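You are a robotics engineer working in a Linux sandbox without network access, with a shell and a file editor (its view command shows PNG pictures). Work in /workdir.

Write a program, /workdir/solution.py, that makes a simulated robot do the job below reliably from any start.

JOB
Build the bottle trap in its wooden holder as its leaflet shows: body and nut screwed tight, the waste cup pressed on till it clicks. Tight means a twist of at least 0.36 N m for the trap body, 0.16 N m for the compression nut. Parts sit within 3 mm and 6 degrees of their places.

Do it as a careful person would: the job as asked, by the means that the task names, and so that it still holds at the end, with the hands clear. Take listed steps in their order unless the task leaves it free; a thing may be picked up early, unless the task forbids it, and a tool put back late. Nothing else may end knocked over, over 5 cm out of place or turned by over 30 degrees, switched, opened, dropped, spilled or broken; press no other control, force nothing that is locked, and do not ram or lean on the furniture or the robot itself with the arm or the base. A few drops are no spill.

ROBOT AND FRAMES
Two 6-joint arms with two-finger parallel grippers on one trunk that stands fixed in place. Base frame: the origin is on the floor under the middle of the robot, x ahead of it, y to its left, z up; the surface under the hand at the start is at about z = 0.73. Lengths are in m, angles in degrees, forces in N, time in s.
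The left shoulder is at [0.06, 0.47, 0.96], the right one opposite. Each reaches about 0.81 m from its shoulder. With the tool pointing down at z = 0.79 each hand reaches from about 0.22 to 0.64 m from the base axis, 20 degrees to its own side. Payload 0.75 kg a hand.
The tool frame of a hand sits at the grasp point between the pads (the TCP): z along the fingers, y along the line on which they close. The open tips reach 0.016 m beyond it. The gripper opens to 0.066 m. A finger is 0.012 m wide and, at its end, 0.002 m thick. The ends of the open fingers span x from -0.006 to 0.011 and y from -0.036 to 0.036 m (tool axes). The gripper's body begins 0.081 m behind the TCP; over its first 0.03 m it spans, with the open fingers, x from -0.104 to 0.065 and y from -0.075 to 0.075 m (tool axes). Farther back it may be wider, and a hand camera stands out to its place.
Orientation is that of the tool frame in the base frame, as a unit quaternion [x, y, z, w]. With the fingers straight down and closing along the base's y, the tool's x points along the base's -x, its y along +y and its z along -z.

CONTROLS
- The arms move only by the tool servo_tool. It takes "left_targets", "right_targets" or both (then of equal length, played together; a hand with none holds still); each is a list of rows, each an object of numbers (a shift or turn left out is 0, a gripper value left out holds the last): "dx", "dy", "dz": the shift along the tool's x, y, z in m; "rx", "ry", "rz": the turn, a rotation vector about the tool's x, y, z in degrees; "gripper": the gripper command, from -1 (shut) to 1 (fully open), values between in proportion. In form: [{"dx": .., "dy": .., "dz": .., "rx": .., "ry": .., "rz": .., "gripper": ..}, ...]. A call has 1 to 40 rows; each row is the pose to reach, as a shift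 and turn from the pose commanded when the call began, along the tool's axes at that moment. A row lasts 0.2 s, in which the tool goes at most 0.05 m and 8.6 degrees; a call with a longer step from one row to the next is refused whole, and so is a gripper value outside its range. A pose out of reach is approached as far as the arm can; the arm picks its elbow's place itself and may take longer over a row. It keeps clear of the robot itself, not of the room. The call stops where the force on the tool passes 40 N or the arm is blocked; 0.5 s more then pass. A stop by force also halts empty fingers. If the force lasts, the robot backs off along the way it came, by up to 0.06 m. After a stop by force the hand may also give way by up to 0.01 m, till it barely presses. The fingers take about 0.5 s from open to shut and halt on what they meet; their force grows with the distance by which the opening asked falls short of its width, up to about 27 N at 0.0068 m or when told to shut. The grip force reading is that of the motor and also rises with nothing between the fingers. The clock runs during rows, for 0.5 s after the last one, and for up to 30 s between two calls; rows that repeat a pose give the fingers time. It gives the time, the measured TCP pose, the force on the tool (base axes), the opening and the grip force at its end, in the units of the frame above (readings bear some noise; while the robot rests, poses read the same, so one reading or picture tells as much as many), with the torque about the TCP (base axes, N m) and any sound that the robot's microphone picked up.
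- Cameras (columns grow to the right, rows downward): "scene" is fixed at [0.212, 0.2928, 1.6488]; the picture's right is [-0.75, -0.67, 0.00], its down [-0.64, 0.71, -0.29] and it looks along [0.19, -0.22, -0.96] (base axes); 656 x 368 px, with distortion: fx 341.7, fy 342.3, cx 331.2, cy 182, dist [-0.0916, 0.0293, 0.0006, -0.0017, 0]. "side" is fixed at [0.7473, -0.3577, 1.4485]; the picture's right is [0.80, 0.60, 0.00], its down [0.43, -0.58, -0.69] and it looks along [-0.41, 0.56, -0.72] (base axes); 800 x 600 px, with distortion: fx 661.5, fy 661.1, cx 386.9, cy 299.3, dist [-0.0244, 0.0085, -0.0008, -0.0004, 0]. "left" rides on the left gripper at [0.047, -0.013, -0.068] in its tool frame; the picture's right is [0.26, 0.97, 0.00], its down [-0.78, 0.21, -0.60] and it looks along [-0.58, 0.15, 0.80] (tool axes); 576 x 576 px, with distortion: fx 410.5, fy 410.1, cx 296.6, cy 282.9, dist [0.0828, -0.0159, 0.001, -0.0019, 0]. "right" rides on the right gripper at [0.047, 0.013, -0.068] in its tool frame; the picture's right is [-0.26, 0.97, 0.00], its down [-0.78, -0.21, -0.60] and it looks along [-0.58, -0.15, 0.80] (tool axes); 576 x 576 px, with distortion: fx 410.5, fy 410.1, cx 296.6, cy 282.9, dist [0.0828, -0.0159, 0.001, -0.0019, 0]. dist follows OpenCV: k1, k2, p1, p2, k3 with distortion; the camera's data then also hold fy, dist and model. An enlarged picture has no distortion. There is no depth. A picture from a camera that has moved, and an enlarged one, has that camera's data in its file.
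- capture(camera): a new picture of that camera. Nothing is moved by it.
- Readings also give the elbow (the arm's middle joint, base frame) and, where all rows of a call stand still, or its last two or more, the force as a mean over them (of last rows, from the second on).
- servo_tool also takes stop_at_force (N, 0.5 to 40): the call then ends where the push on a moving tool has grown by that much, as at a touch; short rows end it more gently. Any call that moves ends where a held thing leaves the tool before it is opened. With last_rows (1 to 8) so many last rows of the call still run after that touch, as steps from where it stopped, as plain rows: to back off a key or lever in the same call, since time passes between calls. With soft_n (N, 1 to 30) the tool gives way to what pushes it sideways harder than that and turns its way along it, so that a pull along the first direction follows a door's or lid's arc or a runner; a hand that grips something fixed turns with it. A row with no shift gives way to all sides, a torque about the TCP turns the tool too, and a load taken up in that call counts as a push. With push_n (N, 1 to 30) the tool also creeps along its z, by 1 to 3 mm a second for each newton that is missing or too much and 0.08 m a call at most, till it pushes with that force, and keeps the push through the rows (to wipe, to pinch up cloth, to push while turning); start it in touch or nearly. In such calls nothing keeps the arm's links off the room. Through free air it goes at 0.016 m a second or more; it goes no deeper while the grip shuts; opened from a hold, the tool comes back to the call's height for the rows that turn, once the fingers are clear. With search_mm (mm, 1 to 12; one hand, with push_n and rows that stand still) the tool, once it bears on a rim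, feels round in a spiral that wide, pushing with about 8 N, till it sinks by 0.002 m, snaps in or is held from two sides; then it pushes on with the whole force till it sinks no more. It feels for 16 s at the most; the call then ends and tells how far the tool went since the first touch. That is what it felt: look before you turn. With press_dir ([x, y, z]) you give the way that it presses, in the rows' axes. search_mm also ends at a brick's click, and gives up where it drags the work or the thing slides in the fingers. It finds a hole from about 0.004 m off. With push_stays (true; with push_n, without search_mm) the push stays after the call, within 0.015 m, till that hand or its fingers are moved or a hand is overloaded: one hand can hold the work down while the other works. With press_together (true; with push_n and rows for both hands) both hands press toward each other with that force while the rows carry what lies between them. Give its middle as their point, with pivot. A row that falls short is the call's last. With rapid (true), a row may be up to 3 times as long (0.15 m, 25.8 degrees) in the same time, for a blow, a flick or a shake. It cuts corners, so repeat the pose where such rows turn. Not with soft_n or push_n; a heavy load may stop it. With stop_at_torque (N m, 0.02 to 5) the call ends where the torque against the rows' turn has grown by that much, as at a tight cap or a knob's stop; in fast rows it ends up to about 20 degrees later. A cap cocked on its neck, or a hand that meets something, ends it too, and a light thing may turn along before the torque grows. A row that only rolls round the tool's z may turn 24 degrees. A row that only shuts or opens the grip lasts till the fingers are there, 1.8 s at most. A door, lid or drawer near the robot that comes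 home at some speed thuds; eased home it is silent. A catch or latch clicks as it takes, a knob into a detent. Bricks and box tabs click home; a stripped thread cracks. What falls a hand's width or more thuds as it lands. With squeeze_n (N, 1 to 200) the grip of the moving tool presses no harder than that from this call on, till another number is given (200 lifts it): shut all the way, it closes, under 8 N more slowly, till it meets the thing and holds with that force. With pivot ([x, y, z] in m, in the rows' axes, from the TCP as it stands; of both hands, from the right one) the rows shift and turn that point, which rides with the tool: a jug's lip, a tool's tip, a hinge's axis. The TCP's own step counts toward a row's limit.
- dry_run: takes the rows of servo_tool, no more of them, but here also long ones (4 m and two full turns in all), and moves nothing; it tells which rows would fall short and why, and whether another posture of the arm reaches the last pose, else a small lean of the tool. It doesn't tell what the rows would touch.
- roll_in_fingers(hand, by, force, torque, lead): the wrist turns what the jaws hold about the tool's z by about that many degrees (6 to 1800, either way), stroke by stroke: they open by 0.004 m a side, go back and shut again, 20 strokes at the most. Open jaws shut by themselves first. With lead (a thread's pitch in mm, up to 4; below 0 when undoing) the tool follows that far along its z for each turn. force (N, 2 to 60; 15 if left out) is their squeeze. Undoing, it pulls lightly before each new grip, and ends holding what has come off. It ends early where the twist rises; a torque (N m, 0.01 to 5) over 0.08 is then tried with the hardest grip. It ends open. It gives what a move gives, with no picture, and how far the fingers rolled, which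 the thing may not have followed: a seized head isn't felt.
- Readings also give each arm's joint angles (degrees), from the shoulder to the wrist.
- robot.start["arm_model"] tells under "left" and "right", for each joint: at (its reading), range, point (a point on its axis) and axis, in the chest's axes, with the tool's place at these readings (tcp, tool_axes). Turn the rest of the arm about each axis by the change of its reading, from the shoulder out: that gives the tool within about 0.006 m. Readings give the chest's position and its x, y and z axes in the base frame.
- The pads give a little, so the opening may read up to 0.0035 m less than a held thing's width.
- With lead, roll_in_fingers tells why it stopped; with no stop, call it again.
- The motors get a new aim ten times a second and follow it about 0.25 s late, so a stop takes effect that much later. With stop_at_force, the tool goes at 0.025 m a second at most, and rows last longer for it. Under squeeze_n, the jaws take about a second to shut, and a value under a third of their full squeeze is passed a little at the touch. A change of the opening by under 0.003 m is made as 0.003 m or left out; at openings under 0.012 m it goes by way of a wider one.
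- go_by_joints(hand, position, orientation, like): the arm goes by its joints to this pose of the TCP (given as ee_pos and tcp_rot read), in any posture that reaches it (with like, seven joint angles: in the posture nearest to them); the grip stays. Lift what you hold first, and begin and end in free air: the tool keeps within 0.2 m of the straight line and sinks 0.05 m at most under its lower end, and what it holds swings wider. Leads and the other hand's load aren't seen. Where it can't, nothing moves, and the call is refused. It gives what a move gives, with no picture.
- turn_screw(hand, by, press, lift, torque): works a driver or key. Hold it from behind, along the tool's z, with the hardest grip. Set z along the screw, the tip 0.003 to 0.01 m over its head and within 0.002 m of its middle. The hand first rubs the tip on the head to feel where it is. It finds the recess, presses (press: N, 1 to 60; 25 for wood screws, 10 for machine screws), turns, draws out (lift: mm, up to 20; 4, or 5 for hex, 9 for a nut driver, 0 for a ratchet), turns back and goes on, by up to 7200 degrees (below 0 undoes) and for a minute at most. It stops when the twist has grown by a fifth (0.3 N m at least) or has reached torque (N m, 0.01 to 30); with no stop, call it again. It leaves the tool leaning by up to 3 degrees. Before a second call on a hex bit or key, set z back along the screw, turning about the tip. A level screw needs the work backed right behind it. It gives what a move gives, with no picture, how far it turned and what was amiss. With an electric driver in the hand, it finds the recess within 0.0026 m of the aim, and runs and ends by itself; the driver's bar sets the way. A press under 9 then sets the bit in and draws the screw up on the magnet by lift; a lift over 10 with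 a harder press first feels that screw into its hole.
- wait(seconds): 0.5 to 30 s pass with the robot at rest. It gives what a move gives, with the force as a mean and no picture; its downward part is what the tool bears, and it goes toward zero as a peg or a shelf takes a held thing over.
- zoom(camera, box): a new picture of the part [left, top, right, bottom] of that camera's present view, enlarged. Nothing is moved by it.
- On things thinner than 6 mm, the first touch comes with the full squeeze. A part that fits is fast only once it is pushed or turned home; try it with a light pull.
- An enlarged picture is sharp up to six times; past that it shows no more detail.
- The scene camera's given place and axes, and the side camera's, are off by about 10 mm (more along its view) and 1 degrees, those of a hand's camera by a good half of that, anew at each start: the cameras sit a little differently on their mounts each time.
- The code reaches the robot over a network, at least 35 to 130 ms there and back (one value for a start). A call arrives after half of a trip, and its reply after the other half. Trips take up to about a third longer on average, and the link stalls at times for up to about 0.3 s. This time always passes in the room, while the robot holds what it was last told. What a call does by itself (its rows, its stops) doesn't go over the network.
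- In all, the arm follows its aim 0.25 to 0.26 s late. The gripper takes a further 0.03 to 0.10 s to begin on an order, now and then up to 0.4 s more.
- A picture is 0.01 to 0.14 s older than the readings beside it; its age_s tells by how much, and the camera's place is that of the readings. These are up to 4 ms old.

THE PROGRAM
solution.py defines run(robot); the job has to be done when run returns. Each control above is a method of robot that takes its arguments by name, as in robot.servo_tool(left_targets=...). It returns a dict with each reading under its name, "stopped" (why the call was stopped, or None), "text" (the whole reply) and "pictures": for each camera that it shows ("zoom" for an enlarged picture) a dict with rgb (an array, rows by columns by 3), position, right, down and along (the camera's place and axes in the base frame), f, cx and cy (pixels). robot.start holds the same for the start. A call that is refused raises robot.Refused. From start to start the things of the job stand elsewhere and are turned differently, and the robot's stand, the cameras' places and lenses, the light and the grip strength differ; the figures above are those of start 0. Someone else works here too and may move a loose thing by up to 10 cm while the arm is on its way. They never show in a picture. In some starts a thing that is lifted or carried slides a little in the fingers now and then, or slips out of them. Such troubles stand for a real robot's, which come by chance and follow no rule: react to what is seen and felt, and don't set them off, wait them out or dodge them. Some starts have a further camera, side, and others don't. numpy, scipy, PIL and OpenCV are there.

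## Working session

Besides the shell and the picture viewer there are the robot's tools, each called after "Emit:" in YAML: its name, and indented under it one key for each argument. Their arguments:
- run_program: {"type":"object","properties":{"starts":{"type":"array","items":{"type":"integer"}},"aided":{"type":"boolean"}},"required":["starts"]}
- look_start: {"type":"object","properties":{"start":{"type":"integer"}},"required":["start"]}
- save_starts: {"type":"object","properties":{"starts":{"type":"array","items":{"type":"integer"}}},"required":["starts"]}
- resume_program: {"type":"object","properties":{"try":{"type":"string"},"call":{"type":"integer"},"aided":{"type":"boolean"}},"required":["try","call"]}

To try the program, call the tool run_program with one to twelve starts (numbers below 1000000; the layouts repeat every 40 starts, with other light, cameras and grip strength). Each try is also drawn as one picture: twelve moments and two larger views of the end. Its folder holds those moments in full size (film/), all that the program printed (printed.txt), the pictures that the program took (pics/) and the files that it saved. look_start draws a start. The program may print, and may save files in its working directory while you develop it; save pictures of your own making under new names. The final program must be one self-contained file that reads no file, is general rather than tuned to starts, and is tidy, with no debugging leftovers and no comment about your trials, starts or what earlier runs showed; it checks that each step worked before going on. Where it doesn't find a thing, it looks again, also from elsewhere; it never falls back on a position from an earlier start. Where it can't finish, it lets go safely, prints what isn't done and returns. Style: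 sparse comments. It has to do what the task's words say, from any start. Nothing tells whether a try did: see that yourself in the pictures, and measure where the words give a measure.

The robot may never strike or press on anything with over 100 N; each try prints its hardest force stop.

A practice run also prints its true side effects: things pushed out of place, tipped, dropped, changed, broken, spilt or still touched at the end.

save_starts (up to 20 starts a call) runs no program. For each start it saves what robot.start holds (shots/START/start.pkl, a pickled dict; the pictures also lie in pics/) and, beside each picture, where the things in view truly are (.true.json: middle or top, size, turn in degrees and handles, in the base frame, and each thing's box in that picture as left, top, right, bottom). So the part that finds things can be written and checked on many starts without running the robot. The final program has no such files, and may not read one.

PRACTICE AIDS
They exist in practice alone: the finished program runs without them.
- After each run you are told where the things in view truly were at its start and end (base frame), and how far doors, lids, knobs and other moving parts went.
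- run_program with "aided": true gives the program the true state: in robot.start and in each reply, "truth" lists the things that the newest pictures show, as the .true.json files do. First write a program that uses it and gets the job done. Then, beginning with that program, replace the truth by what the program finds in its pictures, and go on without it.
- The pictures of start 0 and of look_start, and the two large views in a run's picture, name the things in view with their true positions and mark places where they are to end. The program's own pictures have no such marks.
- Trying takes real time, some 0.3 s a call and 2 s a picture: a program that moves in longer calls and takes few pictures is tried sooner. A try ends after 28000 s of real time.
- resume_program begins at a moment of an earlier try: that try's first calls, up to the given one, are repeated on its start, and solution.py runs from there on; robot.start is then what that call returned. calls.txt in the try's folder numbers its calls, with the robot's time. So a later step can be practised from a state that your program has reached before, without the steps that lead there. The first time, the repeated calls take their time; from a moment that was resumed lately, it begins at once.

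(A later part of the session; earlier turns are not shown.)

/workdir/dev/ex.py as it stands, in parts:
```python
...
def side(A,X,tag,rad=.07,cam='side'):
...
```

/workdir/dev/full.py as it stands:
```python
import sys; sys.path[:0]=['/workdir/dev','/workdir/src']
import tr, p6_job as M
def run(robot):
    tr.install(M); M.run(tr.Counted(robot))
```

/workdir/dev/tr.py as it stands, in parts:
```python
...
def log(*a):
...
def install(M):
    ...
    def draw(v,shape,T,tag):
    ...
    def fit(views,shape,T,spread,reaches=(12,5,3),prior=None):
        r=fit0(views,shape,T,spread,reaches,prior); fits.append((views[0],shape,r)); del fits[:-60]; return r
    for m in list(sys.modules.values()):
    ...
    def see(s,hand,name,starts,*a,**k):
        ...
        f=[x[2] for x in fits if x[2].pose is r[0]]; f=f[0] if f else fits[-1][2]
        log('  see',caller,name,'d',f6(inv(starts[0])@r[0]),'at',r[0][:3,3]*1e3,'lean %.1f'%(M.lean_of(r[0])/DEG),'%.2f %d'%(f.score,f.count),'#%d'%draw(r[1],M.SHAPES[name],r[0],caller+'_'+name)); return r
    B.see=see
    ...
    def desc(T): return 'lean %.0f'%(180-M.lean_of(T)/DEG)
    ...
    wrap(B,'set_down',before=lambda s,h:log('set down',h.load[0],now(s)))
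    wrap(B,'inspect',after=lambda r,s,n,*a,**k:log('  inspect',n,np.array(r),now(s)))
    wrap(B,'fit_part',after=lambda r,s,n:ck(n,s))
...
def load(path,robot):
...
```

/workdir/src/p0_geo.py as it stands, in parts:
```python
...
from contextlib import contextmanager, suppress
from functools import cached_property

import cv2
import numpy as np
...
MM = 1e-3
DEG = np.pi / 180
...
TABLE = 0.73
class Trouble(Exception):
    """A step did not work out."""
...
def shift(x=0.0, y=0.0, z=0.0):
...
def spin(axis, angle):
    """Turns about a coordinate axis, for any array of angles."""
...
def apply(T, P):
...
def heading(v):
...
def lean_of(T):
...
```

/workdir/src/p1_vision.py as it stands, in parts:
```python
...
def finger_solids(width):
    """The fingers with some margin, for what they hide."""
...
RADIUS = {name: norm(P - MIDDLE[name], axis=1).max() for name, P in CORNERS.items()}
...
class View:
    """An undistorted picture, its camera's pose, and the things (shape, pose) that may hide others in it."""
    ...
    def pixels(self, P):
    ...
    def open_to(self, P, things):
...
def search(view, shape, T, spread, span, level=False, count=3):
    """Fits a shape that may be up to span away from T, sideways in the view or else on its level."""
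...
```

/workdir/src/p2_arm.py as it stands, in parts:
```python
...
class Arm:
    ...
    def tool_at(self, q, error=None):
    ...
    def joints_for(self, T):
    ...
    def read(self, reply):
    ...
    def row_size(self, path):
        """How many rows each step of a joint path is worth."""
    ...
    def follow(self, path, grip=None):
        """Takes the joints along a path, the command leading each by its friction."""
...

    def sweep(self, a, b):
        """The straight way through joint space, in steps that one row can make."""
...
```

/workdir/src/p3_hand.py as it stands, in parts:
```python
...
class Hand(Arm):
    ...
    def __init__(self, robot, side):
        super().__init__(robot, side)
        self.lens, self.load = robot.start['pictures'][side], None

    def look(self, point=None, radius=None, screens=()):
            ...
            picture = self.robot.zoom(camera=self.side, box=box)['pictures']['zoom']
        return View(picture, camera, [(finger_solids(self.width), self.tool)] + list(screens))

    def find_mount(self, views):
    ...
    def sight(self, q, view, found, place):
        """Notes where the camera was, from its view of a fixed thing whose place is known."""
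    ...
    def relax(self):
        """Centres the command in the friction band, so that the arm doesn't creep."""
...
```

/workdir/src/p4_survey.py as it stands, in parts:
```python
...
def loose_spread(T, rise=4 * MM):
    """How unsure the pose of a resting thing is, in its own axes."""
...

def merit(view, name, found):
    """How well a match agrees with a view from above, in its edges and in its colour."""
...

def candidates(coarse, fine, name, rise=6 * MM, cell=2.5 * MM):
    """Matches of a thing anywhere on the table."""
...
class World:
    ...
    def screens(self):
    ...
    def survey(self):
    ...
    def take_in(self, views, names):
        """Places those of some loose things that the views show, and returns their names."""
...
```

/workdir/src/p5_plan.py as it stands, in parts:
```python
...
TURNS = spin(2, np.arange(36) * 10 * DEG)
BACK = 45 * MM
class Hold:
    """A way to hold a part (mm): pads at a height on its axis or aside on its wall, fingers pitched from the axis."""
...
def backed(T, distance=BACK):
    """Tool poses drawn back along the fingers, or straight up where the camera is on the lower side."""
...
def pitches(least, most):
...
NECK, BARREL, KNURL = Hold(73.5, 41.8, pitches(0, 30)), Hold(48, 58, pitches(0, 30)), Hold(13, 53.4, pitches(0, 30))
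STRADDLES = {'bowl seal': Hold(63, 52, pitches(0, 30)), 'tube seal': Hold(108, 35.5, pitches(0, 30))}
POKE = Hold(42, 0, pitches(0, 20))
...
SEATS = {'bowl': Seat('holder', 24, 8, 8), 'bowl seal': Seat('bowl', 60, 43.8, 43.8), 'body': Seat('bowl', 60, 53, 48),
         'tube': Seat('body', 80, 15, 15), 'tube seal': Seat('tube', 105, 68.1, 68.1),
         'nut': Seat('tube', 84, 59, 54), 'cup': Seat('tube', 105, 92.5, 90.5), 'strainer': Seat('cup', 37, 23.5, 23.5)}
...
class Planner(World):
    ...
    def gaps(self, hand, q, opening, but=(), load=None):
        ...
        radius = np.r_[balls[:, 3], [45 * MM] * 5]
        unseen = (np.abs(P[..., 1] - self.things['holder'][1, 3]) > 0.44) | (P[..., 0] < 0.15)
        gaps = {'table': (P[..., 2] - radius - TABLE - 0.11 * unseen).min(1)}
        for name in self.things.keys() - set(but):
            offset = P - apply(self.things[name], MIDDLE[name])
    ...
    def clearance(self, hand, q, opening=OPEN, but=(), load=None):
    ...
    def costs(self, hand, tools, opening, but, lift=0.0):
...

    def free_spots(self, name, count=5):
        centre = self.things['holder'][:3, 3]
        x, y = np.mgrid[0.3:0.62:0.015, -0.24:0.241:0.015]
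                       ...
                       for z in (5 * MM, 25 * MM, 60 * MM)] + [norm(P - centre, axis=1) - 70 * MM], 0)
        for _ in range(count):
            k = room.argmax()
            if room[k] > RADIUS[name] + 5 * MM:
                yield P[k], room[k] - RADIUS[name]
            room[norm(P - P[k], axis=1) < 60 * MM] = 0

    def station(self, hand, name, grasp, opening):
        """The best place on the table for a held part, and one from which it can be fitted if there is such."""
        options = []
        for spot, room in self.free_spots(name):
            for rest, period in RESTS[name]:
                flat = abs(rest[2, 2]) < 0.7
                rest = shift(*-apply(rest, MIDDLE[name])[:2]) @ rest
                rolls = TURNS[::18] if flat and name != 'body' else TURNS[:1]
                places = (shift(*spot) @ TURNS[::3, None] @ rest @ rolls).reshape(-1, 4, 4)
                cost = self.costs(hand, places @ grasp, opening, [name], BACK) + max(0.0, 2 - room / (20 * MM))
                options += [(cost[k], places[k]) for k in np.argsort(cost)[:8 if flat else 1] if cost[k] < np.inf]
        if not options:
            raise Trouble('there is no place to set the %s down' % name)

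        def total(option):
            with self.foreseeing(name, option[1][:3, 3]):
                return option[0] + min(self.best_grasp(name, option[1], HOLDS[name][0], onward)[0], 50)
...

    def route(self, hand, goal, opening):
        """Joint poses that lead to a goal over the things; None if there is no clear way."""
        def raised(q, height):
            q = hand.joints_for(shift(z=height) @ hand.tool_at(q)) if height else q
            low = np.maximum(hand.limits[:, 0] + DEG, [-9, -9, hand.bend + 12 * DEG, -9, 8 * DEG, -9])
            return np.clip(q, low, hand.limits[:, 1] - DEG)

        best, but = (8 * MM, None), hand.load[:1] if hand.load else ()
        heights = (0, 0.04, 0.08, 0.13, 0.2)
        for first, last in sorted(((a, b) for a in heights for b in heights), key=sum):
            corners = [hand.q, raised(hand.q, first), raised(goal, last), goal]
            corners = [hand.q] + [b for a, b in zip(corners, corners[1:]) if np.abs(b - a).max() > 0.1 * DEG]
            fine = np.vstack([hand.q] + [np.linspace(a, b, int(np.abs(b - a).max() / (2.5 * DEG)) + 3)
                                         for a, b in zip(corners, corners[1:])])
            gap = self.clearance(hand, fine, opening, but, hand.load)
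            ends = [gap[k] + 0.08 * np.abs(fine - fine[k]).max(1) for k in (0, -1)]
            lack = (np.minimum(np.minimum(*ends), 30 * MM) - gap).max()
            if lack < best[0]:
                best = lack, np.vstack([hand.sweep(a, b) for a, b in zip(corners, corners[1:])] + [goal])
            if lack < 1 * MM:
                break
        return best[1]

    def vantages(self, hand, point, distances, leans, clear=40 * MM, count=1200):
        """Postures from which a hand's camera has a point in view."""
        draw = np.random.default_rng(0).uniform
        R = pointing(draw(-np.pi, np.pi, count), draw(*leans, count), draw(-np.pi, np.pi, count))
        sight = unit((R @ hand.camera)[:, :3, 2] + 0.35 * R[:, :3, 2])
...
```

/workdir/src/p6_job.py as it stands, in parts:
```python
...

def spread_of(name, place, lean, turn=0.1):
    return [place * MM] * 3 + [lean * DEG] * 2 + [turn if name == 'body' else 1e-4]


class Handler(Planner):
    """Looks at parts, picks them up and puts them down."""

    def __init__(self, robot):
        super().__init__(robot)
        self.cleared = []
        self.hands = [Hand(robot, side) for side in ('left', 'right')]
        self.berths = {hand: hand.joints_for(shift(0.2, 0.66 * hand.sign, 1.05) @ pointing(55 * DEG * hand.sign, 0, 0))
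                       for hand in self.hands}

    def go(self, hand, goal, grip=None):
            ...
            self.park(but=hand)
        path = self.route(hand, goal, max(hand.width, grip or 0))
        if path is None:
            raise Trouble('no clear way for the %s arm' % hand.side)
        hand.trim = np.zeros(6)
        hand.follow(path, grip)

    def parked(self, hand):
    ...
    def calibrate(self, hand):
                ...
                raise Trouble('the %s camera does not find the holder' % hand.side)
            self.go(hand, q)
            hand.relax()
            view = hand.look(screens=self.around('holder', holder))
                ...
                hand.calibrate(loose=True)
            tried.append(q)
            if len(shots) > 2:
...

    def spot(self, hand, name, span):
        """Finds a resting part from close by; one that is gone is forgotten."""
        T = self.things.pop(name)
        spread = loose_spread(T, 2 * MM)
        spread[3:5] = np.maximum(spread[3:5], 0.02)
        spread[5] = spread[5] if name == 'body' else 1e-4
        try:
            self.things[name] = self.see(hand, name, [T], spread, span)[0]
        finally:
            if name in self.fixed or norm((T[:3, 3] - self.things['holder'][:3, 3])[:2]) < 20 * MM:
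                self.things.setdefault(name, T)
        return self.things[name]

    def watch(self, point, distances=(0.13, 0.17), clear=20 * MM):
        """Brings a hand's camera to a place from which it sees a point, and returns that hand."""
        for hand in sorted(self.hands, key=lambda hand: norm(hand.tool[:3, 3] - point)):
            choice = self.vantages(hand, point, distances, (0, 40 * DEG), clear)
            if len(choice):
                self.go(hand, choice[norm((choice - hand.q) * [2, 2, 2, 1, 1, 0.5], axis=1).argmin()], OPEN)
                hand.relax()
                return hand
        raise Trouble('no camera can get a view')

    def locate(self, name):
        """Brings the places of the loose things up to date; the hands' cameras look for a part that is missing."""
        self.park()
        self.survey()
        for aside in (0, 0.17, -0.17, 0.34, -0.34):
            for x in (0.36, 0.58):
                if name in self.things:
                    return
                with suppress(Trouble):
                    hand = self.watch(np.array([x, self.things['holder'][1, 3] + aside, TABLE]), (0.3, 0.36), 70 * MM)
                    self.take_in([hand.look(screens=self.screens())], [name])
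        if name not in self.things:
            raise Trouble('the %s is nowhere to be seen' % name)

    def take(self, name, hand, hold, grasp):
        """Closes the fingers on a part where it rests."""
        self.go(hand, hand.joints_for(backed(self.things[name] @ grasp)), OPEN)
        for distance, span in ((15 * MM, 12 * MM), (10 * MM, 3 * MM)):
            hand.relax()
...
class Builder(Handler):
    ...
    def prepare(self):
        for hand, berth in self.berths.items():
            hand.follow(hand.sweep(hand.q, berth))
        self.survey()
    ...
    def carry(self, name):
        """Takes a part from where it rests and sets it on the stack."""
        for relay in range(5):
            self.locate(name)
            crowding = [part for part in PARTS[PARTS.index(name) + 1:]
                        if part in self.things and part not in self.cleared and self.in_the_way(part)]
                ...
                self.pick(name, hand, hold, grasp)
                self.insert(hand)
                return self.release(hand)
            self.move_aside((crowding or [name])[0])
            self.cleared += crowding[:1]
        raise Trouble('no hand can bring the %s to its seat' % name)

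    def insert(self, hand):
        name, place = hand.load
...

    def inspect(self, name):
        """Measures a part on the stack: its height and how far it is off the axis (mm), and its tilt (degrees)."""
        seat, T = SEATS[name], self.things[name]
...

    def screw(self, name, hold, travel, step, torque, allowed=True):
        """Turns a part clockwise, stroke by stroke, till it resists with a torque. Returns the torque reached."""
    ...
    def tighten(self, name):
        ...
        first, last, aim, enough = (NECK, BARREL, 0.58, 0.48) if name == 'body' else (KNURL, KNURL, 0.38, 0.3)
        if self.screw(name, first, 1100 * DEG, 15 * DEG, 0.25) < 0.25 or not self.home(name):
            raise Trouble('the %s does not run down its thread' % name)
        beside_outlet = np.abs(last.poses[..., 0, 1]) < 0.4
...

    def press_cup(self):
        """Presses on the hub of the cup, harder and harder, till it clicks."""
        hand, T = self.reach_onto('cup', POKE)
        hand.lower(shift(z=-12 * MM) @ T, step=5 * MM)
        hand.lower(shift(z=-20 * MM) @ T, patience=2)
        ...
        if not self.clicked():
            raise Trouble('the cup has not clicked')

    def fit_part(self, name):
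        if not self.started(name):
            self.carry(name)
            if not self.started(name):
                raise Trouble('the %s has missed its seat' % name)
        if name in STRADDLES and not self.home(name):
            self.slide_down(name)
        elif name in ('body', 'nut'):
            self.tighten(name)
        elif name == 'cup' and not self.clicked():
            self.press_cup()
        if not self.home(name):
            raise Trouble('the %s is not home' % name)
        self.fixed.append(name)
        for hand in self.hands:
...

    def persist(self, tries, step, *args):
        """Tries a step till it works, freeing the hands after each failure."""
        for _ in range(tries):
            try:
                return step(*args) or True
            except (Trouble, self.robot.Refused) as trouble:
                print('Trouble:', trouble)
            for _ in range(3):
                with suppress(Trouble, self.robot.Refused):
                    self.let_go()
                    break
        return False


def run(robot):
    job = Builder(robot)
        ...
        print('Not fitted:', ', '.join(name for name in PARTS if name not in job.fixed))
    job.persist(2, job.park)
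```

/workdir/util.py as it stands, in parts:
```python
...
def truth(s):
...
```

View /workdir/start0/pics/000_side.png

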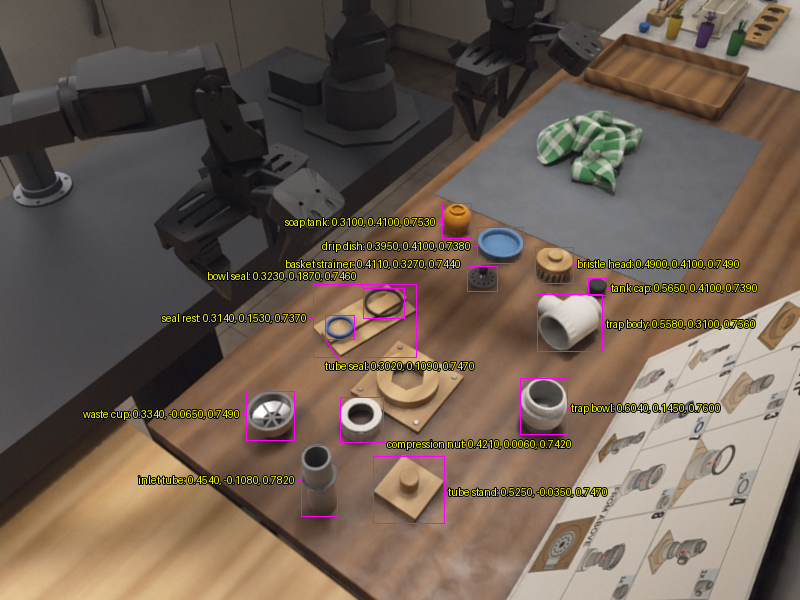

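```bash
cd /workdir && cat t13.py t16.py util.py; ls runs | tail -20; ls runs/049_start0 | grep -v jpg; ls shots | head -30; ls v | head -50
```

```text
import sys,pickle,time; sys.path[:0]=['/workdir/dev','/workdir/src']
from p5_plan import *
from dbg import *
from util import start
class R:
    Refused=KeyError
    def go_by_joints(s,**k): raise KeyError
def desc(g): 
    return 'p%d'%round(np.arctan2(-(inv(spin(2,heading(g[:3,1])-np.pi/2))@g)[0,2]*-1,-g[2,2])/DEG)
for s in eval(sys.argv[1]):
    r=R(); r.start=start(s); w=Planner(r); w.hands=[Hand(r,sd) for sd in('left','right')]; w.things=pickle.load(open(f'v/things{s}.pkl','rb'))
    H=w.things['holder']; t=time.time(); out=[]
    def relay(name):
        c,hand,hold,g=w.any_grasp(name)
        if c==np.inf: out.append(name+' NOGRASP'); return
        if name!='body': g=spin(2,np.pi/2-heading(g[:3,1]))@g
        S=w.station(hand,name,g,hold.opening); w.things[name]=S
        out.append('[%s moved %s %.1f %s to %.2f %.2f lean %d]'%(name,hand.side[0],c,desc(g),*S[:2,3],lean_of(S)/DEG))
    for name in PARTS:
        for other in PARTS[PARTS.index(name)+1:]:
            if w.in_the_way(other): relay(other)
        c,hand,hold,g=w.direct_grasp(name)
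        if c>14: out.append('(%.0f)'%c); relay(name); c,hand,hold,g=w.direct_grasp(name)
        out.append('%s %s %.1f %s;'%(name,hand.side[0],c,desc(g)))
        w.things[name]=w.seat(name,SEATS[name].home); w.fixed.append(name)
        if name in('body','nut'):
            hand,tools=w.stroke(name,Hold(73.5,41.8,pitches(0,40)) if name=='body' else Hold(13,53.4,pitches(0,40)),27); out.append('<%s %d %d>'%(hand.side[0],len(tools)*10-10,180-lean_of(tools[0])/DEG))
    print(s,H[:2,3],'%.1fs'%(time.time()-t),' '.join(out))
import sys; sys.path[:0]=['dev','src']
import tr; from p6_job import *
b=tr.load('runs/049_start0/trouble561.pkl',None); h=b.hands[1]
name,place=h.load
cost=b.seat_costs(h,name,TURNS@inv(place)); print(cost)
T=b.seat(name,109)@TURNS[cost.argmin()]@inv(place); g=h.joints_for(T); print(h.q/DEG,g/DEG)
for q in (h.q,g): print({k:round(v[0]*1e3,1) for k,v in b.gaps(h,q[None],h.width,[name],h.load).items() if v[0]<.04})
for z in (.04,.08,.13,.2): print(z,h.joints_for(shift(z=z)@h.tool)/DEG,h.joints_for(shift(z=z)@T)/DEG)
print(list(b.free_spots(name)),RADIUS[name])
import json,glob,os,pickle,numpy as np,cv2
def mont(ims,cols,path,scale=1.0,labels=None):
    ims=[cv2.resize(i,None,fx=scale,fy=scale,interpolation=cv2.INTER_AREA if scale<1 else cv2.INTER_CUBIC) if scale!=1 else i.copy() for i in ims]
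    ims=[cv2.cvtColor(i,cv2.COLOR_GRAY2BGR) if i.ndim==2 else i for i in ims]
    h=max(i.shape[0] for i in ims); w=max(i.shape[1] for i in ims)
    rows=(len(ims)+cols-1)//cols
    o=np.zeros((rows*h,cols*w,3),np.uint8)
    for j,im in enumerate(ims):
        if labels is not None: cv2.putText(im,str(labels[j]),(4,18),0,0.6,(0,255,255),2)
        o[(j//cols)*h:(j//cols)*h+im.shape[0],(j%cols)*w:(j%cols)*w+im.shape[1]]=im
    cv2.imwrite(path,o)
def start(s): return pickle.load(open(f'shots/{s}/start.pkl','rb'))
def truth(s):
    th={}
    for f in glob.glob(f'shots/{s}/pics/*.true.json'):
        for t in json.load(open(f))['things']: th[t['name']]=t
    return th
def bgr(p): return cv2.cvtColor(p['rgb'],cv2.COLOR_RGB2BGR)
def plots(series,cols,path,W=420,H=300):
    """series: list of (title,[(x,y,colour,line)])"""
    ims=[]
    for title,ss in series:
        im=np.full((H,W,3),255,'u1'); X=np.concatenate([s[0] for s in ss]); Y=np.concatenate([s[1] for s in ss])
        x0,x1,y0,y1=X.min(),X.max()+1e-9,Y.min(),Y.max()+1e-9
        f=lambda x,y:(int(45+(x-x0)/(x1-x0)*(W-55)),int(H-20-(y-y0)/(y1-y0)*(H-45)))
        for lo,hi,ax in((x0,x1,0),(y0,y1,1)):
            st=10**np.floor(np.log10((hi-lo)/3)); st*=5 if (hi-lo)/st>16 else 2 if (hi-lo)/st>8 else 1
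            for t in np.arange(np.ceil(lo/st),hi/st)*st:
                a,b=(f(t,y0),f(t,y1)) if ax==0 else (f(x0,t),f(x1,t)); cv2.line(im,a,b,(225,225,225))
                cv2.putText(im,'%g'%round(t,6),(a[0]-10,H-5) if ax==0 else (2,a[1]+4),0,.38,(0,0,0))
        for s in ss:
            P=[f(x,y) for x,y in zip(s[0],s[1])]; c=s[2] if len(s)>2 else (200,0,0)
            for p in P: cv2.circle(im,p,2,c,-1)
            if len(s)>3: cv2.polylines(im,[np.array(P)],False,c)
        cv2.putText(im,title,(50,15),0,.5,(0,0,0)); ims.append(im)
    mont(ims,cols,path)
036_start1
036_start2
036_start3
037_start1
038_start1
039_start1
040_start1
041_start1
042_start1
043_start1
044_start1
045_start1
046_start1
047_start1
048_start1
049_start0
049_start2
049_start3
049_start4
050_start0
body.pkl
bowl seal.pkl
bowl.pkl
cal.pkl
calls.txt
film
film.png
log.txt
pics
printed.txt
solution.py
trouble561.pkl
trouble566.pkl
trouble571.pkl
trouble620.pkl
trouble666.pkl
trouble713.pkl
trouble760.pkl
trouble807.pkl
trouble854.pkl
trouble901.pkl
tube seal.pkl
tube.pkl
0
1
10
11
12
13
14
15
16
17
18
19
2
3
4
5
6
7
8
9
D.pkl
L0.pkl
Ts.pkl
Ts2.pkl
a.png
b.png
c.png
ck_a.pkl
ck_b.pkl
ck_c.pkl
ck_d.pkl
ck_e.pkl
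ck_f.pkl
ck_g.pkl
ck_h.pkl
ck_i.pkl
ck_j.pkl
ck_k.pkl
d.png
dry.pkl
fric.pkl
sc0.png
sc12.png
sc18.png
sc6.png
summ.txt
things0.pkl
things1.pkl
things2.pkl
things3.pkl
things4.pkl
things5.pkl
things6.pkl
things7.pkl
things8.pkl
things9.pkl
vox.npy
```

```bash
cd /workdir && cp -r src src_049 && python - <<'E'
import re
def sub(f,a,b,n=1):
    s=open(f).read(); assert s.count(a)>=1,(f,a); assert n!=1 or s.count(a)==1,(f,a,s.count(a)); open(f,'w').write(s.replace(a,b))
def cut(f,a,b,new):
    s=open(f).read(); i=s.index(a); j=s.index(b,i) if b else len(s); open(f,'w').write(s[:i]+new+s[j:])
sub('src/p0_geo.py',"from functools import cached_property\n","from functools import cached_property\nfrom itertools import product\n")
cut('src/p2_arm.py',"    def sweep(self, a, b):",None,'''    def paced(self, path, slowness=1):
        """Points of a fine joint path that lie a row apart."""
        sizes = np.maximum(1.25 * self.row_size(path), np.abs(np.diff(path, axis=0)).max(1) / (9 * DEG))
        gone = np.r_[0, np.cumsum(sizes * slowness + 1e-9)]
        stops = np.linspace(0, gone[-1], int(gone[-1]) + 2)[1:]
        return np.array([np.interp(stops, gone, joint) for joint in path.T]).T
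''')
f='src/p5_plan.py'
sub(f,'''        unseen = (np.abs(P[..., 1] - self.things['holder'][1, 3]) > 0.44) | (P[..., 0] < 0.15)
        gaps = {'table': (P[..., 2] - radius - TABLE - 0.11 * unseen).min(1)}
''','''        unseen = np.abs(P[..., 1] - self.things['holder'][1, 3]) > 0.44
        gaps = {'table': (P[..., 2] - radius - TABLE - 0.11 * unseen).min(1),
                'platform': (np.maximum(P[..., 0] - hand.error[9] - 0.188, P[..., 2] - 0.842) - radius).min(1)}
''')
sub(f,"    def free_spots(self, name, count=5):\n","    def free_spots(self, name):\n        \"\"\"Places on the table with room for a part, the roomiest first.\"\"\"\n")
sub(f,'''        for _ in range(count):
            k = room.argmax()
            if room[k] > RADIUS[name] + 5 * MM:
                yield P[k], room[k] - RADIUS[name]
            room[norm(P - P[k], axis=1) < 60 * MM] = 0
''','''        while room.max() > RADIUS[name] + 5 * MM:
            k = room.argmax()
            yield P[k], room[k] - RADIUS[name]
            room[norm(P - P[k], axis=1) < 50 * MM] = 0
''')
sub(f,'''            if not options:
            raise''' if 0 else '''        if not options:
            raise Trouble('there is no place''','''            if len({tuple(place[:2, 3].round(1)) for _, place in options}) > 5:
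                break
        if not options:
            raise Trouble('there is no place''')
cut(f,"    def route(self","    def vantages",'''    def route(self, hand, goal, opening):
        """Joint poses that lead to a goal over the things, slowly where there is little room."""
        low = np.maximum(hand.limits[:, 0] + DEG, [-9, -9, hand.bend + 12 * DEG, -9, 8 * DEG, -9])

        def exits(q):
            for back, rise in product((0, BACK), (0, 0.04, 0.08, 0.13, 0.2)):
                T = backed(hand.tool_at(q), back)
                stops = [T] * (back > 0) + [shift(z=rise) @ T] * (rise > 0)
                yield back + rise, [q] + [np.clip(hand.joints_for(S), low, hand.limits[:, 1] - DEG) for S in stops]

        best, but = (np.inf, None, None), hand.load[:1] if hand.load else ()
        for first, last in sorted(product(exits(hand.q), exits(goal)), key=lambda ways: ways[0][0] + ways[1][0]):
            corners = first[1] + last[1][::-1]
            path = np.vstack([np.linspace(a, b, int(np.abs(b - a).max() / (2.5 * DEG)) + 3)
                              for a, b in zip(corners, corners[1:])])
            gap = self.clearance(hand, path, opening, but, hand.load)
            wanted = np.minimum(*(gap[k] + 0.08 * np.abs(path - path[k]).max(1) for k in (0, -1)))
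            lack, danger = ((np.minimum(wanted, most) - gap).max() for most in (30 * MM, 6 * MM))
            if danger < 6 * MM and lack + 3 * danger < best[0]:
                best = lack + 3 * danger, path, gap
            if best[0] < 2 * MM:
                break
        if best[1] is None:
            raise Trouble('there is no clear way for the %s arm' % hand.side)
        return hand.paced(best[1], np.interp(best[2][1:], [10 * MM, 40 * MM], [3, 1]))

''')
f='src/p6_job.py'
sub(f,'''        path = self.route(hand, goal, max(hand.width, grip or 0))
        if path is None:
            raise Trouble('no clear way for the %s arm' % hand.side)
        hand.trim = np.zeros(6)
        hand.follow(path, grip)
''','''        hand.trim = np.zeros(6)
        hand.follow(self.route(hand, goal, max(hand.width, grip or 0)), grip)
''')
sub(f,"hand.follow(hand.sweep(hand.q, berth))","hand.follow(hand.paced(np.linspace(hand.q, berth)))")
E
grep -n "sweep" src/*.py dev/*.py | head; cat dev/dbg.py | head -20; cat runs/049_start3/printed.txt | head -30
```

```text
import sys; sys.path[:0]=['/workdir','/workdir/src']
from p1_vision import *
from util import mont
np.set_printoptions(precision=2,suppress=True,linewidth=170)
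def draw(v,items,k=2,gamma=1):
    im=cv2.resize((255*(v.rgb[...,::-1]/255.)**gamma).astype('u1'),None,fx=k,fy=k,interpolation=cv2.INTER_CUBIC)
    for (shape,T),col in zip(items,[(0,255,0),(0,0,255),(255,0,255),(0,255,255),(255,128,0)]*9):
        for x,y in (v.pixels(v.outline(shape,T)[0])+0.5)*k-0.5: cv2.circle(im,(int(x*16),int(y*16)),14,col,-1,cv2.LINE_AA,4)
    return im
def crop(v,im,X,rad,out=470):
    k=im.shape[1]/v.size[0]; c=(v.pixels(np.array(X,float))+.5)*k; r=rad*v.f/norm(X-v.eye)*k
    M=np.array([[1,0,r-c[0]],[0,1,r-c[1]]])*out/(2*r)
    return cv2.warpAffine(im,M,(out,out),flags=cv2.INTER_AREA)
def f6(T): 
    d=untwist(T); return np.r_[d[:3]*1e3,d[3:]/DEG]
Trouble: the left arm was stopped: left hand out of reach, approached as far as the arm can
Trouble: the left arm was stopped: left hand out of reach, approached as far as the arm can
Trouble: the left arm was stopped: left hand out of reach, approached as far as the arm can
Trouble: the left arm was stopped: left hand out of reach, approached as far as the arm can
Trouble: the left arm was stopped: left hand out of reach, approached as far as the arm can
Trouble: the left arm was stopped: left hand out of reach, approached as far as the arm can
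Trouble: the left arm was stopped: left hand out of reach, approached as far as the arm can
Trouble: the left arm was stopped: left hand out of reach, approached as far as the arm can
Not fitted: body, tube, tube seal, nut, cup, strainer
```

```bash
cd /workdir && cat > dev/ed.py <<'E'
def sub(f,a,b,n=1):
    s=open(f).read(); assert s.count(a)>=1,(f,a); assert n!=1 or s.count(a)==1,(f,a,s.count(a)); open(f,'w').write(s.replace(a,b))
def cut(f,a,b,new):
    s=open(f).read(); i=s.index(a); j=s.index(b,i) if b else len(s); open(f,'w').write(s[:i]+new+s[j:])
P0,P1,P2,P3,P4,P5,P6=['/workdir/src/p%d_%s.py'%x for x in enumerate('geo vision arm hand survey plan job'.split())]
E
python - <<'E'
import sys; sys.path.insert(0,'dev')
from ed import *
sub(P0,"from itertools import product","from itertools import islice, product")
cut(P5,"    def station(self","        def total(option):",'''    def station(self, hand, name, grasp, opening):
        """The best place on the table for a held part, and one from which it can be fitted if there is such."""
        def options_at(spot, room):
            for rest, _ in RESTS[name]:
                flat = abs(rest[2, 2]) < 0.7
                rest = shift(*-apply(rest, MIDDLE[name])[:2]) @ rest
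                rolls = TURNS[::18] if flat and name != 'body' else TURNS[:1]
                places = (shift(*spot) @ TURNS[::3, None] @ rest @ rolls).reshape(-1, 4, 4)
                cost = self.costs(hand, places @ grasp, opening, [name], BACK) + max(0.0, 2 - room / (20 * MM))
                yield from ((cost[k], places[k]) for k in np.argsort(cost)[:8 if flat else 1] if cost[k] < np.inf)

        options = sum(islice(filter(None, (list(options_at(*spot)) for spot in self.free_spots(name))), 6), [])
        if not options:
            raise Trouble('there is no place to set the %s down' % name)

''')
sub(P6,'''def spread_of(name, place, lean, turn=0.1):
    return [place * MM] * 3 + [lean * DEG] * 2 + [turn if name == 'body' else 1e-4]
''','''def spread_of(name, place, lean, turn=0.1):
    return [place * MM] * 3 + [lean * DEG] * 2 + [turn if name == 'body' else 1e-4]


def levelled(name, T):
    """Sets a part upright about its top if it leans too little for that to be measured well."""
    top = CORNERS[name][:, 2].max() * UP
    return T if lean_of(T) > 4 * DEG else shift(*apply(T, top)) @ spin(2, heading(T[:3, 0])) @ shift(*-top)


def yawed(name, T):
    """Guesses of a part's pose, for the body may have turned about its axis."""
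    return [T @ spin(2, angle * DEG) for angle in ((0, 15, -15, 30, -30) if name == 'body' else (0,))]
''')
cut(P6,"            self.go(hand, q)\n","            tried.append(q)",'''            with suppress(Trouble):
                self.go(hand, q)
                hand.relax()
                view = hand.look(screens=self.around('holder', holder))
                found = fit([view], shape, search(view, shape, holder, spread, 0.02 if shots else 0.06).pose, spread)
                if found.score > 0.6:
                    shots.append((hand.q, view))
                    hand.sight(hand.q, view, found, holder)
                    hand.calibrate(loose=True)
''')
cut(P6,"    def spot(self","    def take(self",'''    def spot(self, hand, name, span):
        """Finds a resting part from close by; a loose one that is gone is forgotten."""
        T, stacked = self.things[name], self.stacked(name)
        spread = loose_spread(T, 2 * MM)
        spread[3:5] = np.maximum(spread[3:5], 0.02)
        spread[5] = spread[5] if name == 'body' else 1e-4
        if not stacked:
            del self.things[name]
        self.things[name] = levelled(name, self.see(hand, name, yawed(name, T) if stacked else [T], spread, span)[0])
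        return self.things[name]

    def watch(self, point, distances=(0.13, 0.17), clear=20 * MM):
        """Brings a hand's camera to one place after another from which it sees a point, and yields that hand."""
        used = []
        for hand in 2 * sorted(self.hands, key=lambda hand: norm(hand.tool[:3, 3] - point)):
            choice = self.vantages(hand, point, distances, (0, 40 * DEG), clear)
            eyes = (hand.tool_at(choice) @ hand.camera)[:, :3, 3]
            fresh = np.all([norm(eyes - eye, axis=1) > 0.07 for eye in used + [point]], 0)
            if fresh.any():
                k = np.where(fresh, norm((choice - hand.q) * [2, 2, 2, 1, 1, 0.5], axis=1), np.inf).argmin()
                used.append(eyes[k])
                self.go(hand, choice[k], OPEN)
                hand.relax()
                yield hand

    def inspect(self, name):
        """Measures where a part is on the stack, from another side if need be; one that isn't there is forgotten."""
        seat, T = SEATS[name], self.things[name]
        starts = yawed(name, T) + [shift(*self.seat(name, z)[:3, 3]) @ spin(2, heading(T[:3, 0]))
                                   for z in np.arange(seat.home, seat.mouth + 4, 4)]
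        for hand in islice(self.watch(apply(T, MIDDLE[name])), 3):
            with suppress(Trouble):
                self.things[name] = levelled(name, self.see(hand, name, starts, spread_of(name, 2, 4, 0.3), 3 * MM)[0])
                break
        else:
            del self.things[name]
            raise Trouble('the %s is not on the stack' % name)
        if name in ('bowl seal', 'tube seal', 'nut', 'strainer'):
            with suppress(Trouble):
                below = self.see(hand, seat.on, [self.things[seat.on]], spread_of(seat.on, 1, 1), MM)[0]
                self.things[seat.on] = levelled(seat.on, below)

    def locate(self, name):
        """Brings the places of the loose things up to date; the hands' cameras look for a part that is missing."""
        self.park()
        self.survey()
        if name not in self.things and SEATS[name].on in self.fixed:
            self.things[name] = self.seat(name, SEATS[name].rest)
            with suppress(Trouble):
                self.inspect(name)
        for aside, x in product((0, 0.17, -0.17, 0.34, -0.34), (0.36, 0.58)):
            if name not in self.things:
                with suppress(Trouble):
                    point = np.array([x, self.things['holder'][1, 3] + aside, TABLE])
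                    for hand in islice(self.watch(point, (0.3, 0.36), 70 * MM), 1):
                        self.take_in([hand.look(screens=self.screens())], [name])
        if name not in self.things:
            raise Trouble('the %s is nowhere to be seen' % name)

''')
sub(P6,'''        for relay in range(5):
            self.locate(name)
            crowding''','''        for relay in range(5):
            crowding''')
sub(P6,'''                self.insert(hand)
                return self.release(hand)
            self.move_aside((crowding or [name])[0])
            self.cleared += crowding[:1]
''','''                self.insert(hand)
                self.release(hand)
                return self.inspect(name)
            self.move_aside((crowding or [name])[0])
            self.cleared += crowding[:1]
            self.locate(name)
''')
cut(P6,'''    def inspect(self, name):
        """Measures a part on the stack: its''',"    def screw(self",'''    def seating(self, name):
        """A part's height on the thing that it goes onto and how far it is off the axis (mm), and its tilt (degrees)."""
        T = inv(self.things[SEATS[name].on]) @ self.things[name]
        return T[2, 3] / MM, norm(apply(T, MIDDLE[name])[:2]) / MM, lean_of(T) / DEG

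    def started(self, name):
        """Whether a part has entered its seat."""
        seat, (height, aside, tilt) = SEATS[name], self.seating(name)
        if name in STRADDLES:
            return aside < 2 or (height < seat.mouth - 4 and aside < 5)
        return height < seat.rest + 2.5 and aside < 4 and tilt < 6

    def home(self, name):
        height, aside, tilt = self.seating(name)
        return abs(height - SEATS[name].home) < 2.3 and aside < 4 and tilt < 5

''')
sub(P6,'''        if self.screw(name, first, 1100 * DEG, 15 * DEG, 0.25) < 0.25 or not self.home(name):
''','''        reached = self.screw(name, first, 1100 * DEG, 15 * DEG, 0.25)
        self.inspect(name)
        if reached < 0.25 or not self.home(name):
''')
cut(P6,"    def fit_part(self","        if not self.home(name):\n            raise Trouble('the %s is not home",'''    def fit_part(self, name):
        if self.stacked(name):
            self.inspect(name)
        else:
            self.locate(name)
        if not self.started(name):
            self.carry(name)
            if not self.started(name):
                raise Trouble('the %s has missed its seat' % name)
        finish = {'body': self.tighten, 'nut': self.tighten, 'cup': self.press_cup}.get(name)
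        if finish or (name in STRADDLES and not self.home(name)):
            (finish or self.slide_down)(name)
            self.inspect(name)
''')
sub(P6,'''    def press_cup(self):
        """Presses on the hub of the cup, harder and harder, till it clicks."""
        hand, T = self.reach_onto('cup', POKE)
''','''    def press_home(self, name):
        """Presses on the hub of the cup, harder and harder, till it clicks."""
        if self.clicked():
            return
        hand, T = self.reach_onto(name, POKE)
''')
sub(P6,"raise Trouble('the cup has not clicked')","raise Trouble('the %s has not clicked' % name)")
sub(P6,"'cup': self.press_cup}","'cup': self.press_home}")
cut(P6,"    def persist(self","def run(robot)",'''    def persist(self, tries, step, *args):
        """Tries a step till it works, freeing the hands after each failure."""
        for attempt in range(tries):
            try:
                if attempt:
                    self.let_go()
                step(*args)
                return True
            except (Trouble, self.robot.Refused) as trouble:
                print('Trouble:', trouble)
        return False


''')
sub(P6,"    job.persist(2, job.park)","    job.persist(2, job.let_go) and job.persist(2, job.park)")
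E
sed -n '/def fit_part/,$p' src/p6_job.py
```

```text
    def fit_part(self, name):
        if self.stacked(name):
            self.inspect(name)
        else:
            self.locate(name)
        if not self.started(name):
            self.carry(name)
            if not self.started(name):
                raise Trouble('the %s has missed its seat' % name)
        finish = {'body': self.tighten, 'nut': self.tighten, 'cup': self.press_home}.get(name)
        if finish or (name in STRADDLES and not self.home(name)):
            (finish or self.slide_down)(name)
            self.inspect(name)
        if not self.home(name):
            raise Trouble('the %s is not home' % name)
        self.fixed.append(name)
        for hand in self.hands:
            hand.sounds = ''

    def persist(self, tries, step, *args):
        """Tries a step till it works, freeing the hands after each failure."""
        for attempt in range(tries):
            try:
                if attempt:
                    self.let_go()
                step(*args)
                return True
            except (Trouble, self.robot.Refused) as trouble:
                print('Trouble:', trouble)
        return False


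def run(robot):
    job = Builder(robot)
    if job.persist(3, job.prepare) and all(job.persist(8, job.fit_part, name) for name in PARTS):
        print('The trap is built.')
    else:
        print('Not fitted:', ', '.join(name for name in PARTS if name not in job.fixed))
    job.persist(2, job.let_go) and job.persist(2, job.park)
```

```bash
cd /workdir && python - <<'E'
import sys; sys.path.insert(0,'dev')
from ed import *
cut(P4,"def merit(view","def candidates(",'''def tone_of(view, name, T):
    """How much lighter and how much redder than the table a thing is where its colour should show."""
    (radius, z, _), a = SKINS[name], np.arange(24) * np.pi / 12
    P = apply(T, np.c_[radius * np.cos(a), radius * np.sin(a), 0 * a + z] * MM)
    seen = view.open_to(P, view.screens)
    x, y = np.clip(view.pixels(P[seen] if seen.any() else P), 0, view.size - 1).round().astype(int).T
    return (np.median(view.tones[y, x], 0) - view.backdrop)[:2]


def coloured(view, name, T):
    return all(low < value < high for value, (low, high) in zip(tone_of(view, name, T), SKINS[name][2]))


def merit(view, name, found):
    """How well a match agrees with a view from above, in its edges and in its colour."""
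    score = found.score * min(1, found.share / 0.7)
    return score * (1 if name not in SKINS or coloured(view, name, found.pose) else 0.65)


''')
sub(P3,"self.lens, self.load = robot.start['pictures'][side], None","self.lens, self.load, self.backdrop = robot.start['pictures'][side], None, None")
sub(P3,"        return View(picture, camera, [(finger_solids(self.width), self.tool)] + list(screens))\n",
"""        view = View(picture, camera, [(finger_solids(self.width), self.tool)] + list(screens))
        view.backdrop = self.backdrop = view.backdrop if self.backdrop is None else self.backdrop
        return view
""")
sub('dev/tr.py',"'#%d'%draw(r[1],M.SHAPES[name],r[0],caller+'_'+name)); return r","'#%d'%draw(r[1],M.SHAPES[name],r[0],caller+'_'+name),'tone %.2f %.2f'%tuple(M.tone_of(r[1],name,r[0]))); return r")
sub('dev/tr.py',"del fits[:-60]","del fits[:-400]")
sub('dev/tr.py',"log('  inspect',n,np.array(r),now(s))","log('  inspect',n,np.array(s.seating(n)),now(s))")
sub('t13.py',"hand,tools=w.stroke(name,Hold(73.5,41.8,pitches(0,40)) if name=='body' else Hold(13,53.4,pitches(0,40)),27); out.append('<%s %d %d>'%(hand.side[0],len(tools)*10-10,180-lean_of(tools[0])/DEG))",
"hand,g,a=w.stroke(name,NECK if name=='body' else KNURL,27); out.append('<%s %d %s>'%(hand.side[0],a/DEG,desc(g)))")
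E
grep -l things t*.py; grep -n "things%\|things{" t*.py
```

```text
t13.py
t14.py
t2.py
t13.py:11:    r=R(); r.start=start(s); w=Planner(r); w.hands=[Hand(r,sd) for sd in('left','right')]; w.things=pickle.load(open(f'v/things{s}.pkl','rb'))
t14.py:9:r=R(); r.start=start(s); w=Planner(r); w.hands=[Hand(r,sd) for sd in('left','right')]; w.things=pickle.load(open(f'v/things{s}.pkl','rb'))
t14.py:28:w.things=pickle.load(open(f'v/things{s}.pkl','rb'))
t2.py:16:    pickle.dump(w.things,open(f'v/things{s}.pkl','wb'))
```

```bash
cd /workdir && nproc; timeout 550 python t13.py "range(10)" 2>&1 | cut -c1-420; cp dev/full.py solution.py
```

```text
2
0 [0.43 0.09] 2.4s bowl l 0.2 p20; bowl seal l 0.0 p0; body l 1.4 p-40; <l 270 p0> tube r 1.1 p40; tube seal l 0.3 p0; nut r 0.9 p30; <l 270 p0> cup l 0.1 p10; strainer l 0.1 p-10;
1 [ 0.51 -0.08] 1.7s bowl r 0.6 p30; bowl seal r 0.1 p10; body l 2.5 p-60; <r 140 p20> tube r 0.3 p20; tube seal r 0.6 p20; nut l 1.4 p40; <r 140 p20> cup r 0.2 p20; strainer r 0.3 p20;
2 [ 0.44 -0.13] 1.6s bowl r 1.2 p30; bowl seal r 0.0 p0; body r 1.9 p-40; <r 270 p0> tube r 0.0 p0; tube seal r 0.3 p0; nut r 0.1 p10; <r 270 p0> cup r 0.2 p-10; strainer r 0.2 p20;
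3 [ 0.52 -0.05] 1.8s bowl l 1.6 p40; bowl seal r 0.3 p-20; (inf) body NOGRASP body l inf p-70; <r 100 p20> tube r 1.2 p-40; tube seal r 0.7 p20; nut r 1.6 p40; <r 100 p20> cup r 5.0 p50; strainer r 0.5 p30;
4 [ 0.45 -0.13] 1.3s bowl r 1.3 p40; bowl seal r 0.0 p0; body l 2.5 p-60; <r 270 p0> tube r 0.2 p20; tube seal r 0.4 p0; nut r 1.2 p20; <r 270 p0> cup r 0.0 p0; strainer r 0.0 p0;
5 [0.45 0.04] 1.6s bowl l 0.3 p20; bowl seal l 0.0 p0; body l 1.6 p-50; <l 160 p10> tube l 0.2 p20; tube seal l 0.5 p10; nut r 0.7 p-30; <l 160 p10> cup l 1.1 p40; strainer l 0.4 p20;
6 [ 0.42 -0.09] 2.6s bowl r 0.4 p20; bowl seal r 0.0 p0; body l 2.6 p60; <r 270 p0> (inf) [tube moved r 0.2 p110 to 0.33 -0.29 lean 86] tube r 0.7 p-20; tube seal r 0.3 p0; nut r 0.0 p0; <r 270 p0> cup r 0.0 p0; strainer r 1.0 p30;
7 [ 0.43 -0.11] 2.6s [nut moved r 0.1 p20 to 0.30 -0.35 lean 0] bowl r 0.3 p20; bowl seal r 0.0 p0; body r 1.5 p-40; <r 270 p0> tube r 0.0 p0; tube seal r 0.3 p0; nut r 0.1 p-10; <r 270 p0> cup r 0.0 p0; strainer r 0.2 p20;
8 [0.44 0.07] 3.3s bowl l 0.3 p20; bowl seal l 0.0 p0; (inf) [body moved l 0.0 p90 to 0.43 0.29 lean 90] body l 1.1 p-30; <l 270 p0> tube r 1.1 p40; tube seal l 0.4 p10; nut r 0.7 p30; <l 270 p0> cup l 0.8 p30; strainer l 0.2 p10;
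9 [0.44 0.12] 2.2s bowl l 0.3 p20; bowl seal l 0.0 p0; body l 2.4 p60; <l 270 p0> tube l 0.4 p20; tube seal l 0.3 p0; nut l 0.2 p20; <l 270 p0> cup l 0.0 p0; strainer l 0.0 p0;
```

View /workdir/runs/049_start3/film.png

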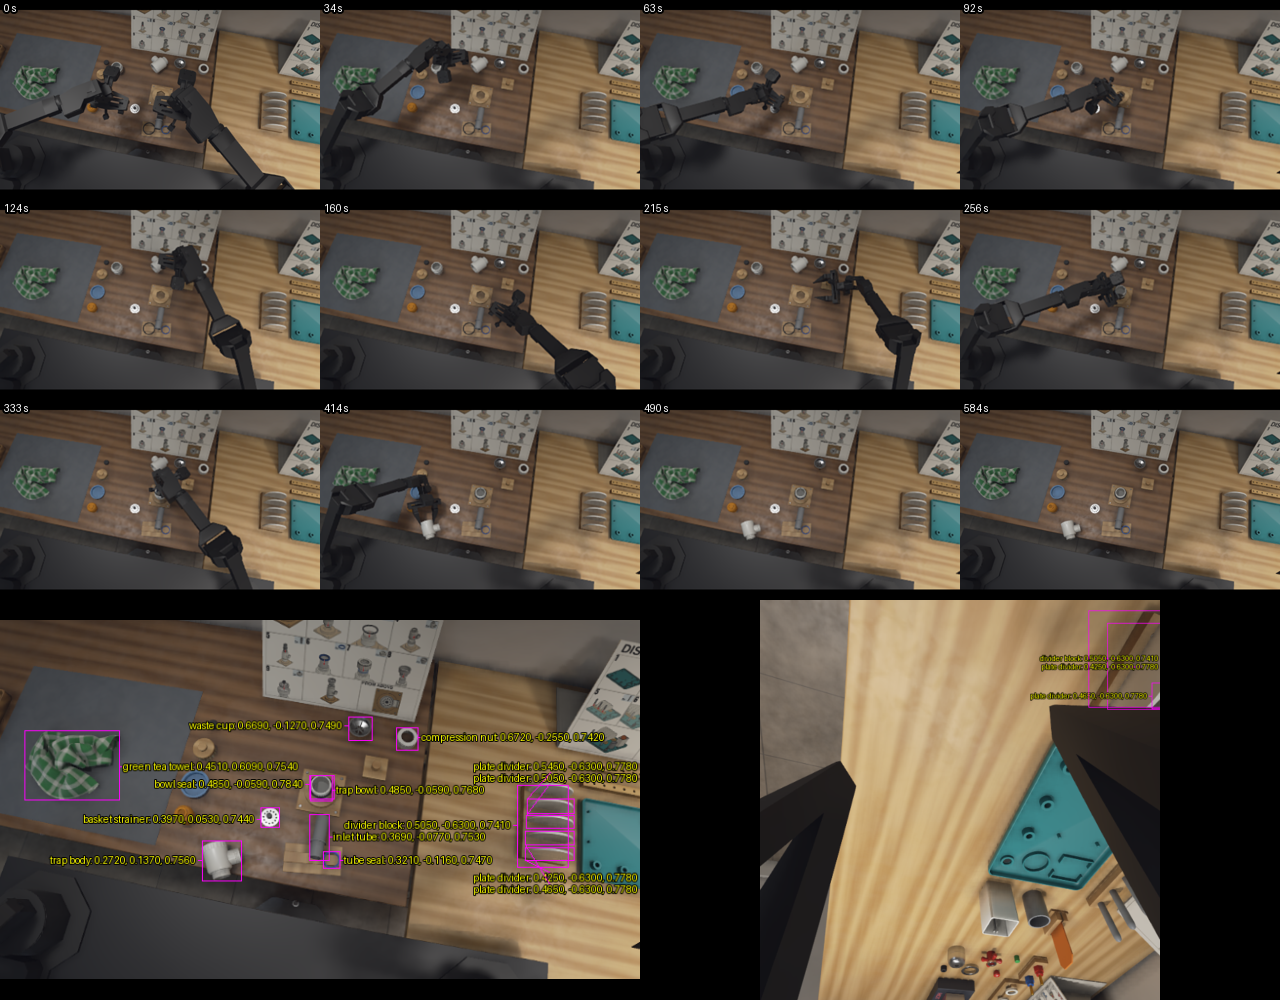

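```bash
cd /workdir && python - <<'E'
import sys,pickle; sys.path[:0]=['dev','src']
from p5_plan import *
from util import *
np.set_printoptions(precision=3,suppress=True)
th=pickle.load(open('v/things3.pkl','rb'))
for k,T in th.items(): print(k,T[:3,3],T[:3,2],T[:3,0])
for s in range(20):
    t=truth(s); print(s,{k:(np.round(t[k]['centre'][:2],2).tolist(),round(t[k]['tilt'])) for k in ('trap body','inlet tube') if k in t}, np.round(t[[k for k in t if 'holder' in k][0]]['centre'][:2],2))
E
```

```text
holder [ 0.52  -0.053  0.73 ] [0. 0. 1.] [1.    0.021 0.   ]
leaflet [ 0.766 -0.049  0.73 ] [0. 0. 1.] [1.    0.026 0.   ]
tube stand [ 0.613 -0.177  0.73 ] [-0.007  0.001  1.   ] [1.    0.02  0.007]
seal rest [ 0.351 -0.068  0.73 ] [0.001 0.    1.   ] [ 0.992  0.127 -0.001]
tube seal [ 0.356 -0.113  0.744] [-0.002  0.     1.   ] [1.    0.    0.002]
bowl seal [ 0.346 -0.033  0.744] [-0.001 -0.     1.   ] [ 1.    -0.     0.001]
drip dish [0.473 0.266 0.73 ] [-0.001 -0.     1.   ] [1.    0.    0.001]
tank cap [0.643 0.269 0.73 ] [0. 0. 1.] [ 1.  0. -0.]
nut [ 0.711 -0.245  0.73 ] [0.002 0.    1.   ] [ 1.    -0.    -0.002]
cup [ 0.706 -0.117  0.73 ] [-0.004 -0.001  1.   ] [ 1.    -0.     0.004]
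strainer [0.43  0.058 0.73 ] [-0.001 -0.001  1.   ] [ 1.    -0.     0.001]
bristle head [0.569 0.268 0.73 ] [-0.003 -0.002  1.   ] [ 1.    -0.     0.003]
tube [ 0.455 -0.072  0.746] [-0.987 -0.019  0.162] [-0.162 -0.001 -0.987]
body [0.652 0.01  0.759] [ 0.775 -0.631  0.003] [ 0.621  0.762 -0.182]
bowl [0.613 0.196 0.73 ] [-0.001 -0.001  1.   ] [0.996 0.087 0.001]
soap tank [0.387 0.262 0.73 ] [-0.    -0.002  1.   ] [1. 0. 0.]Traceback (most recent call last):
  File "<stdin>", line 8, in <module>
IndexError: list index out of range
```

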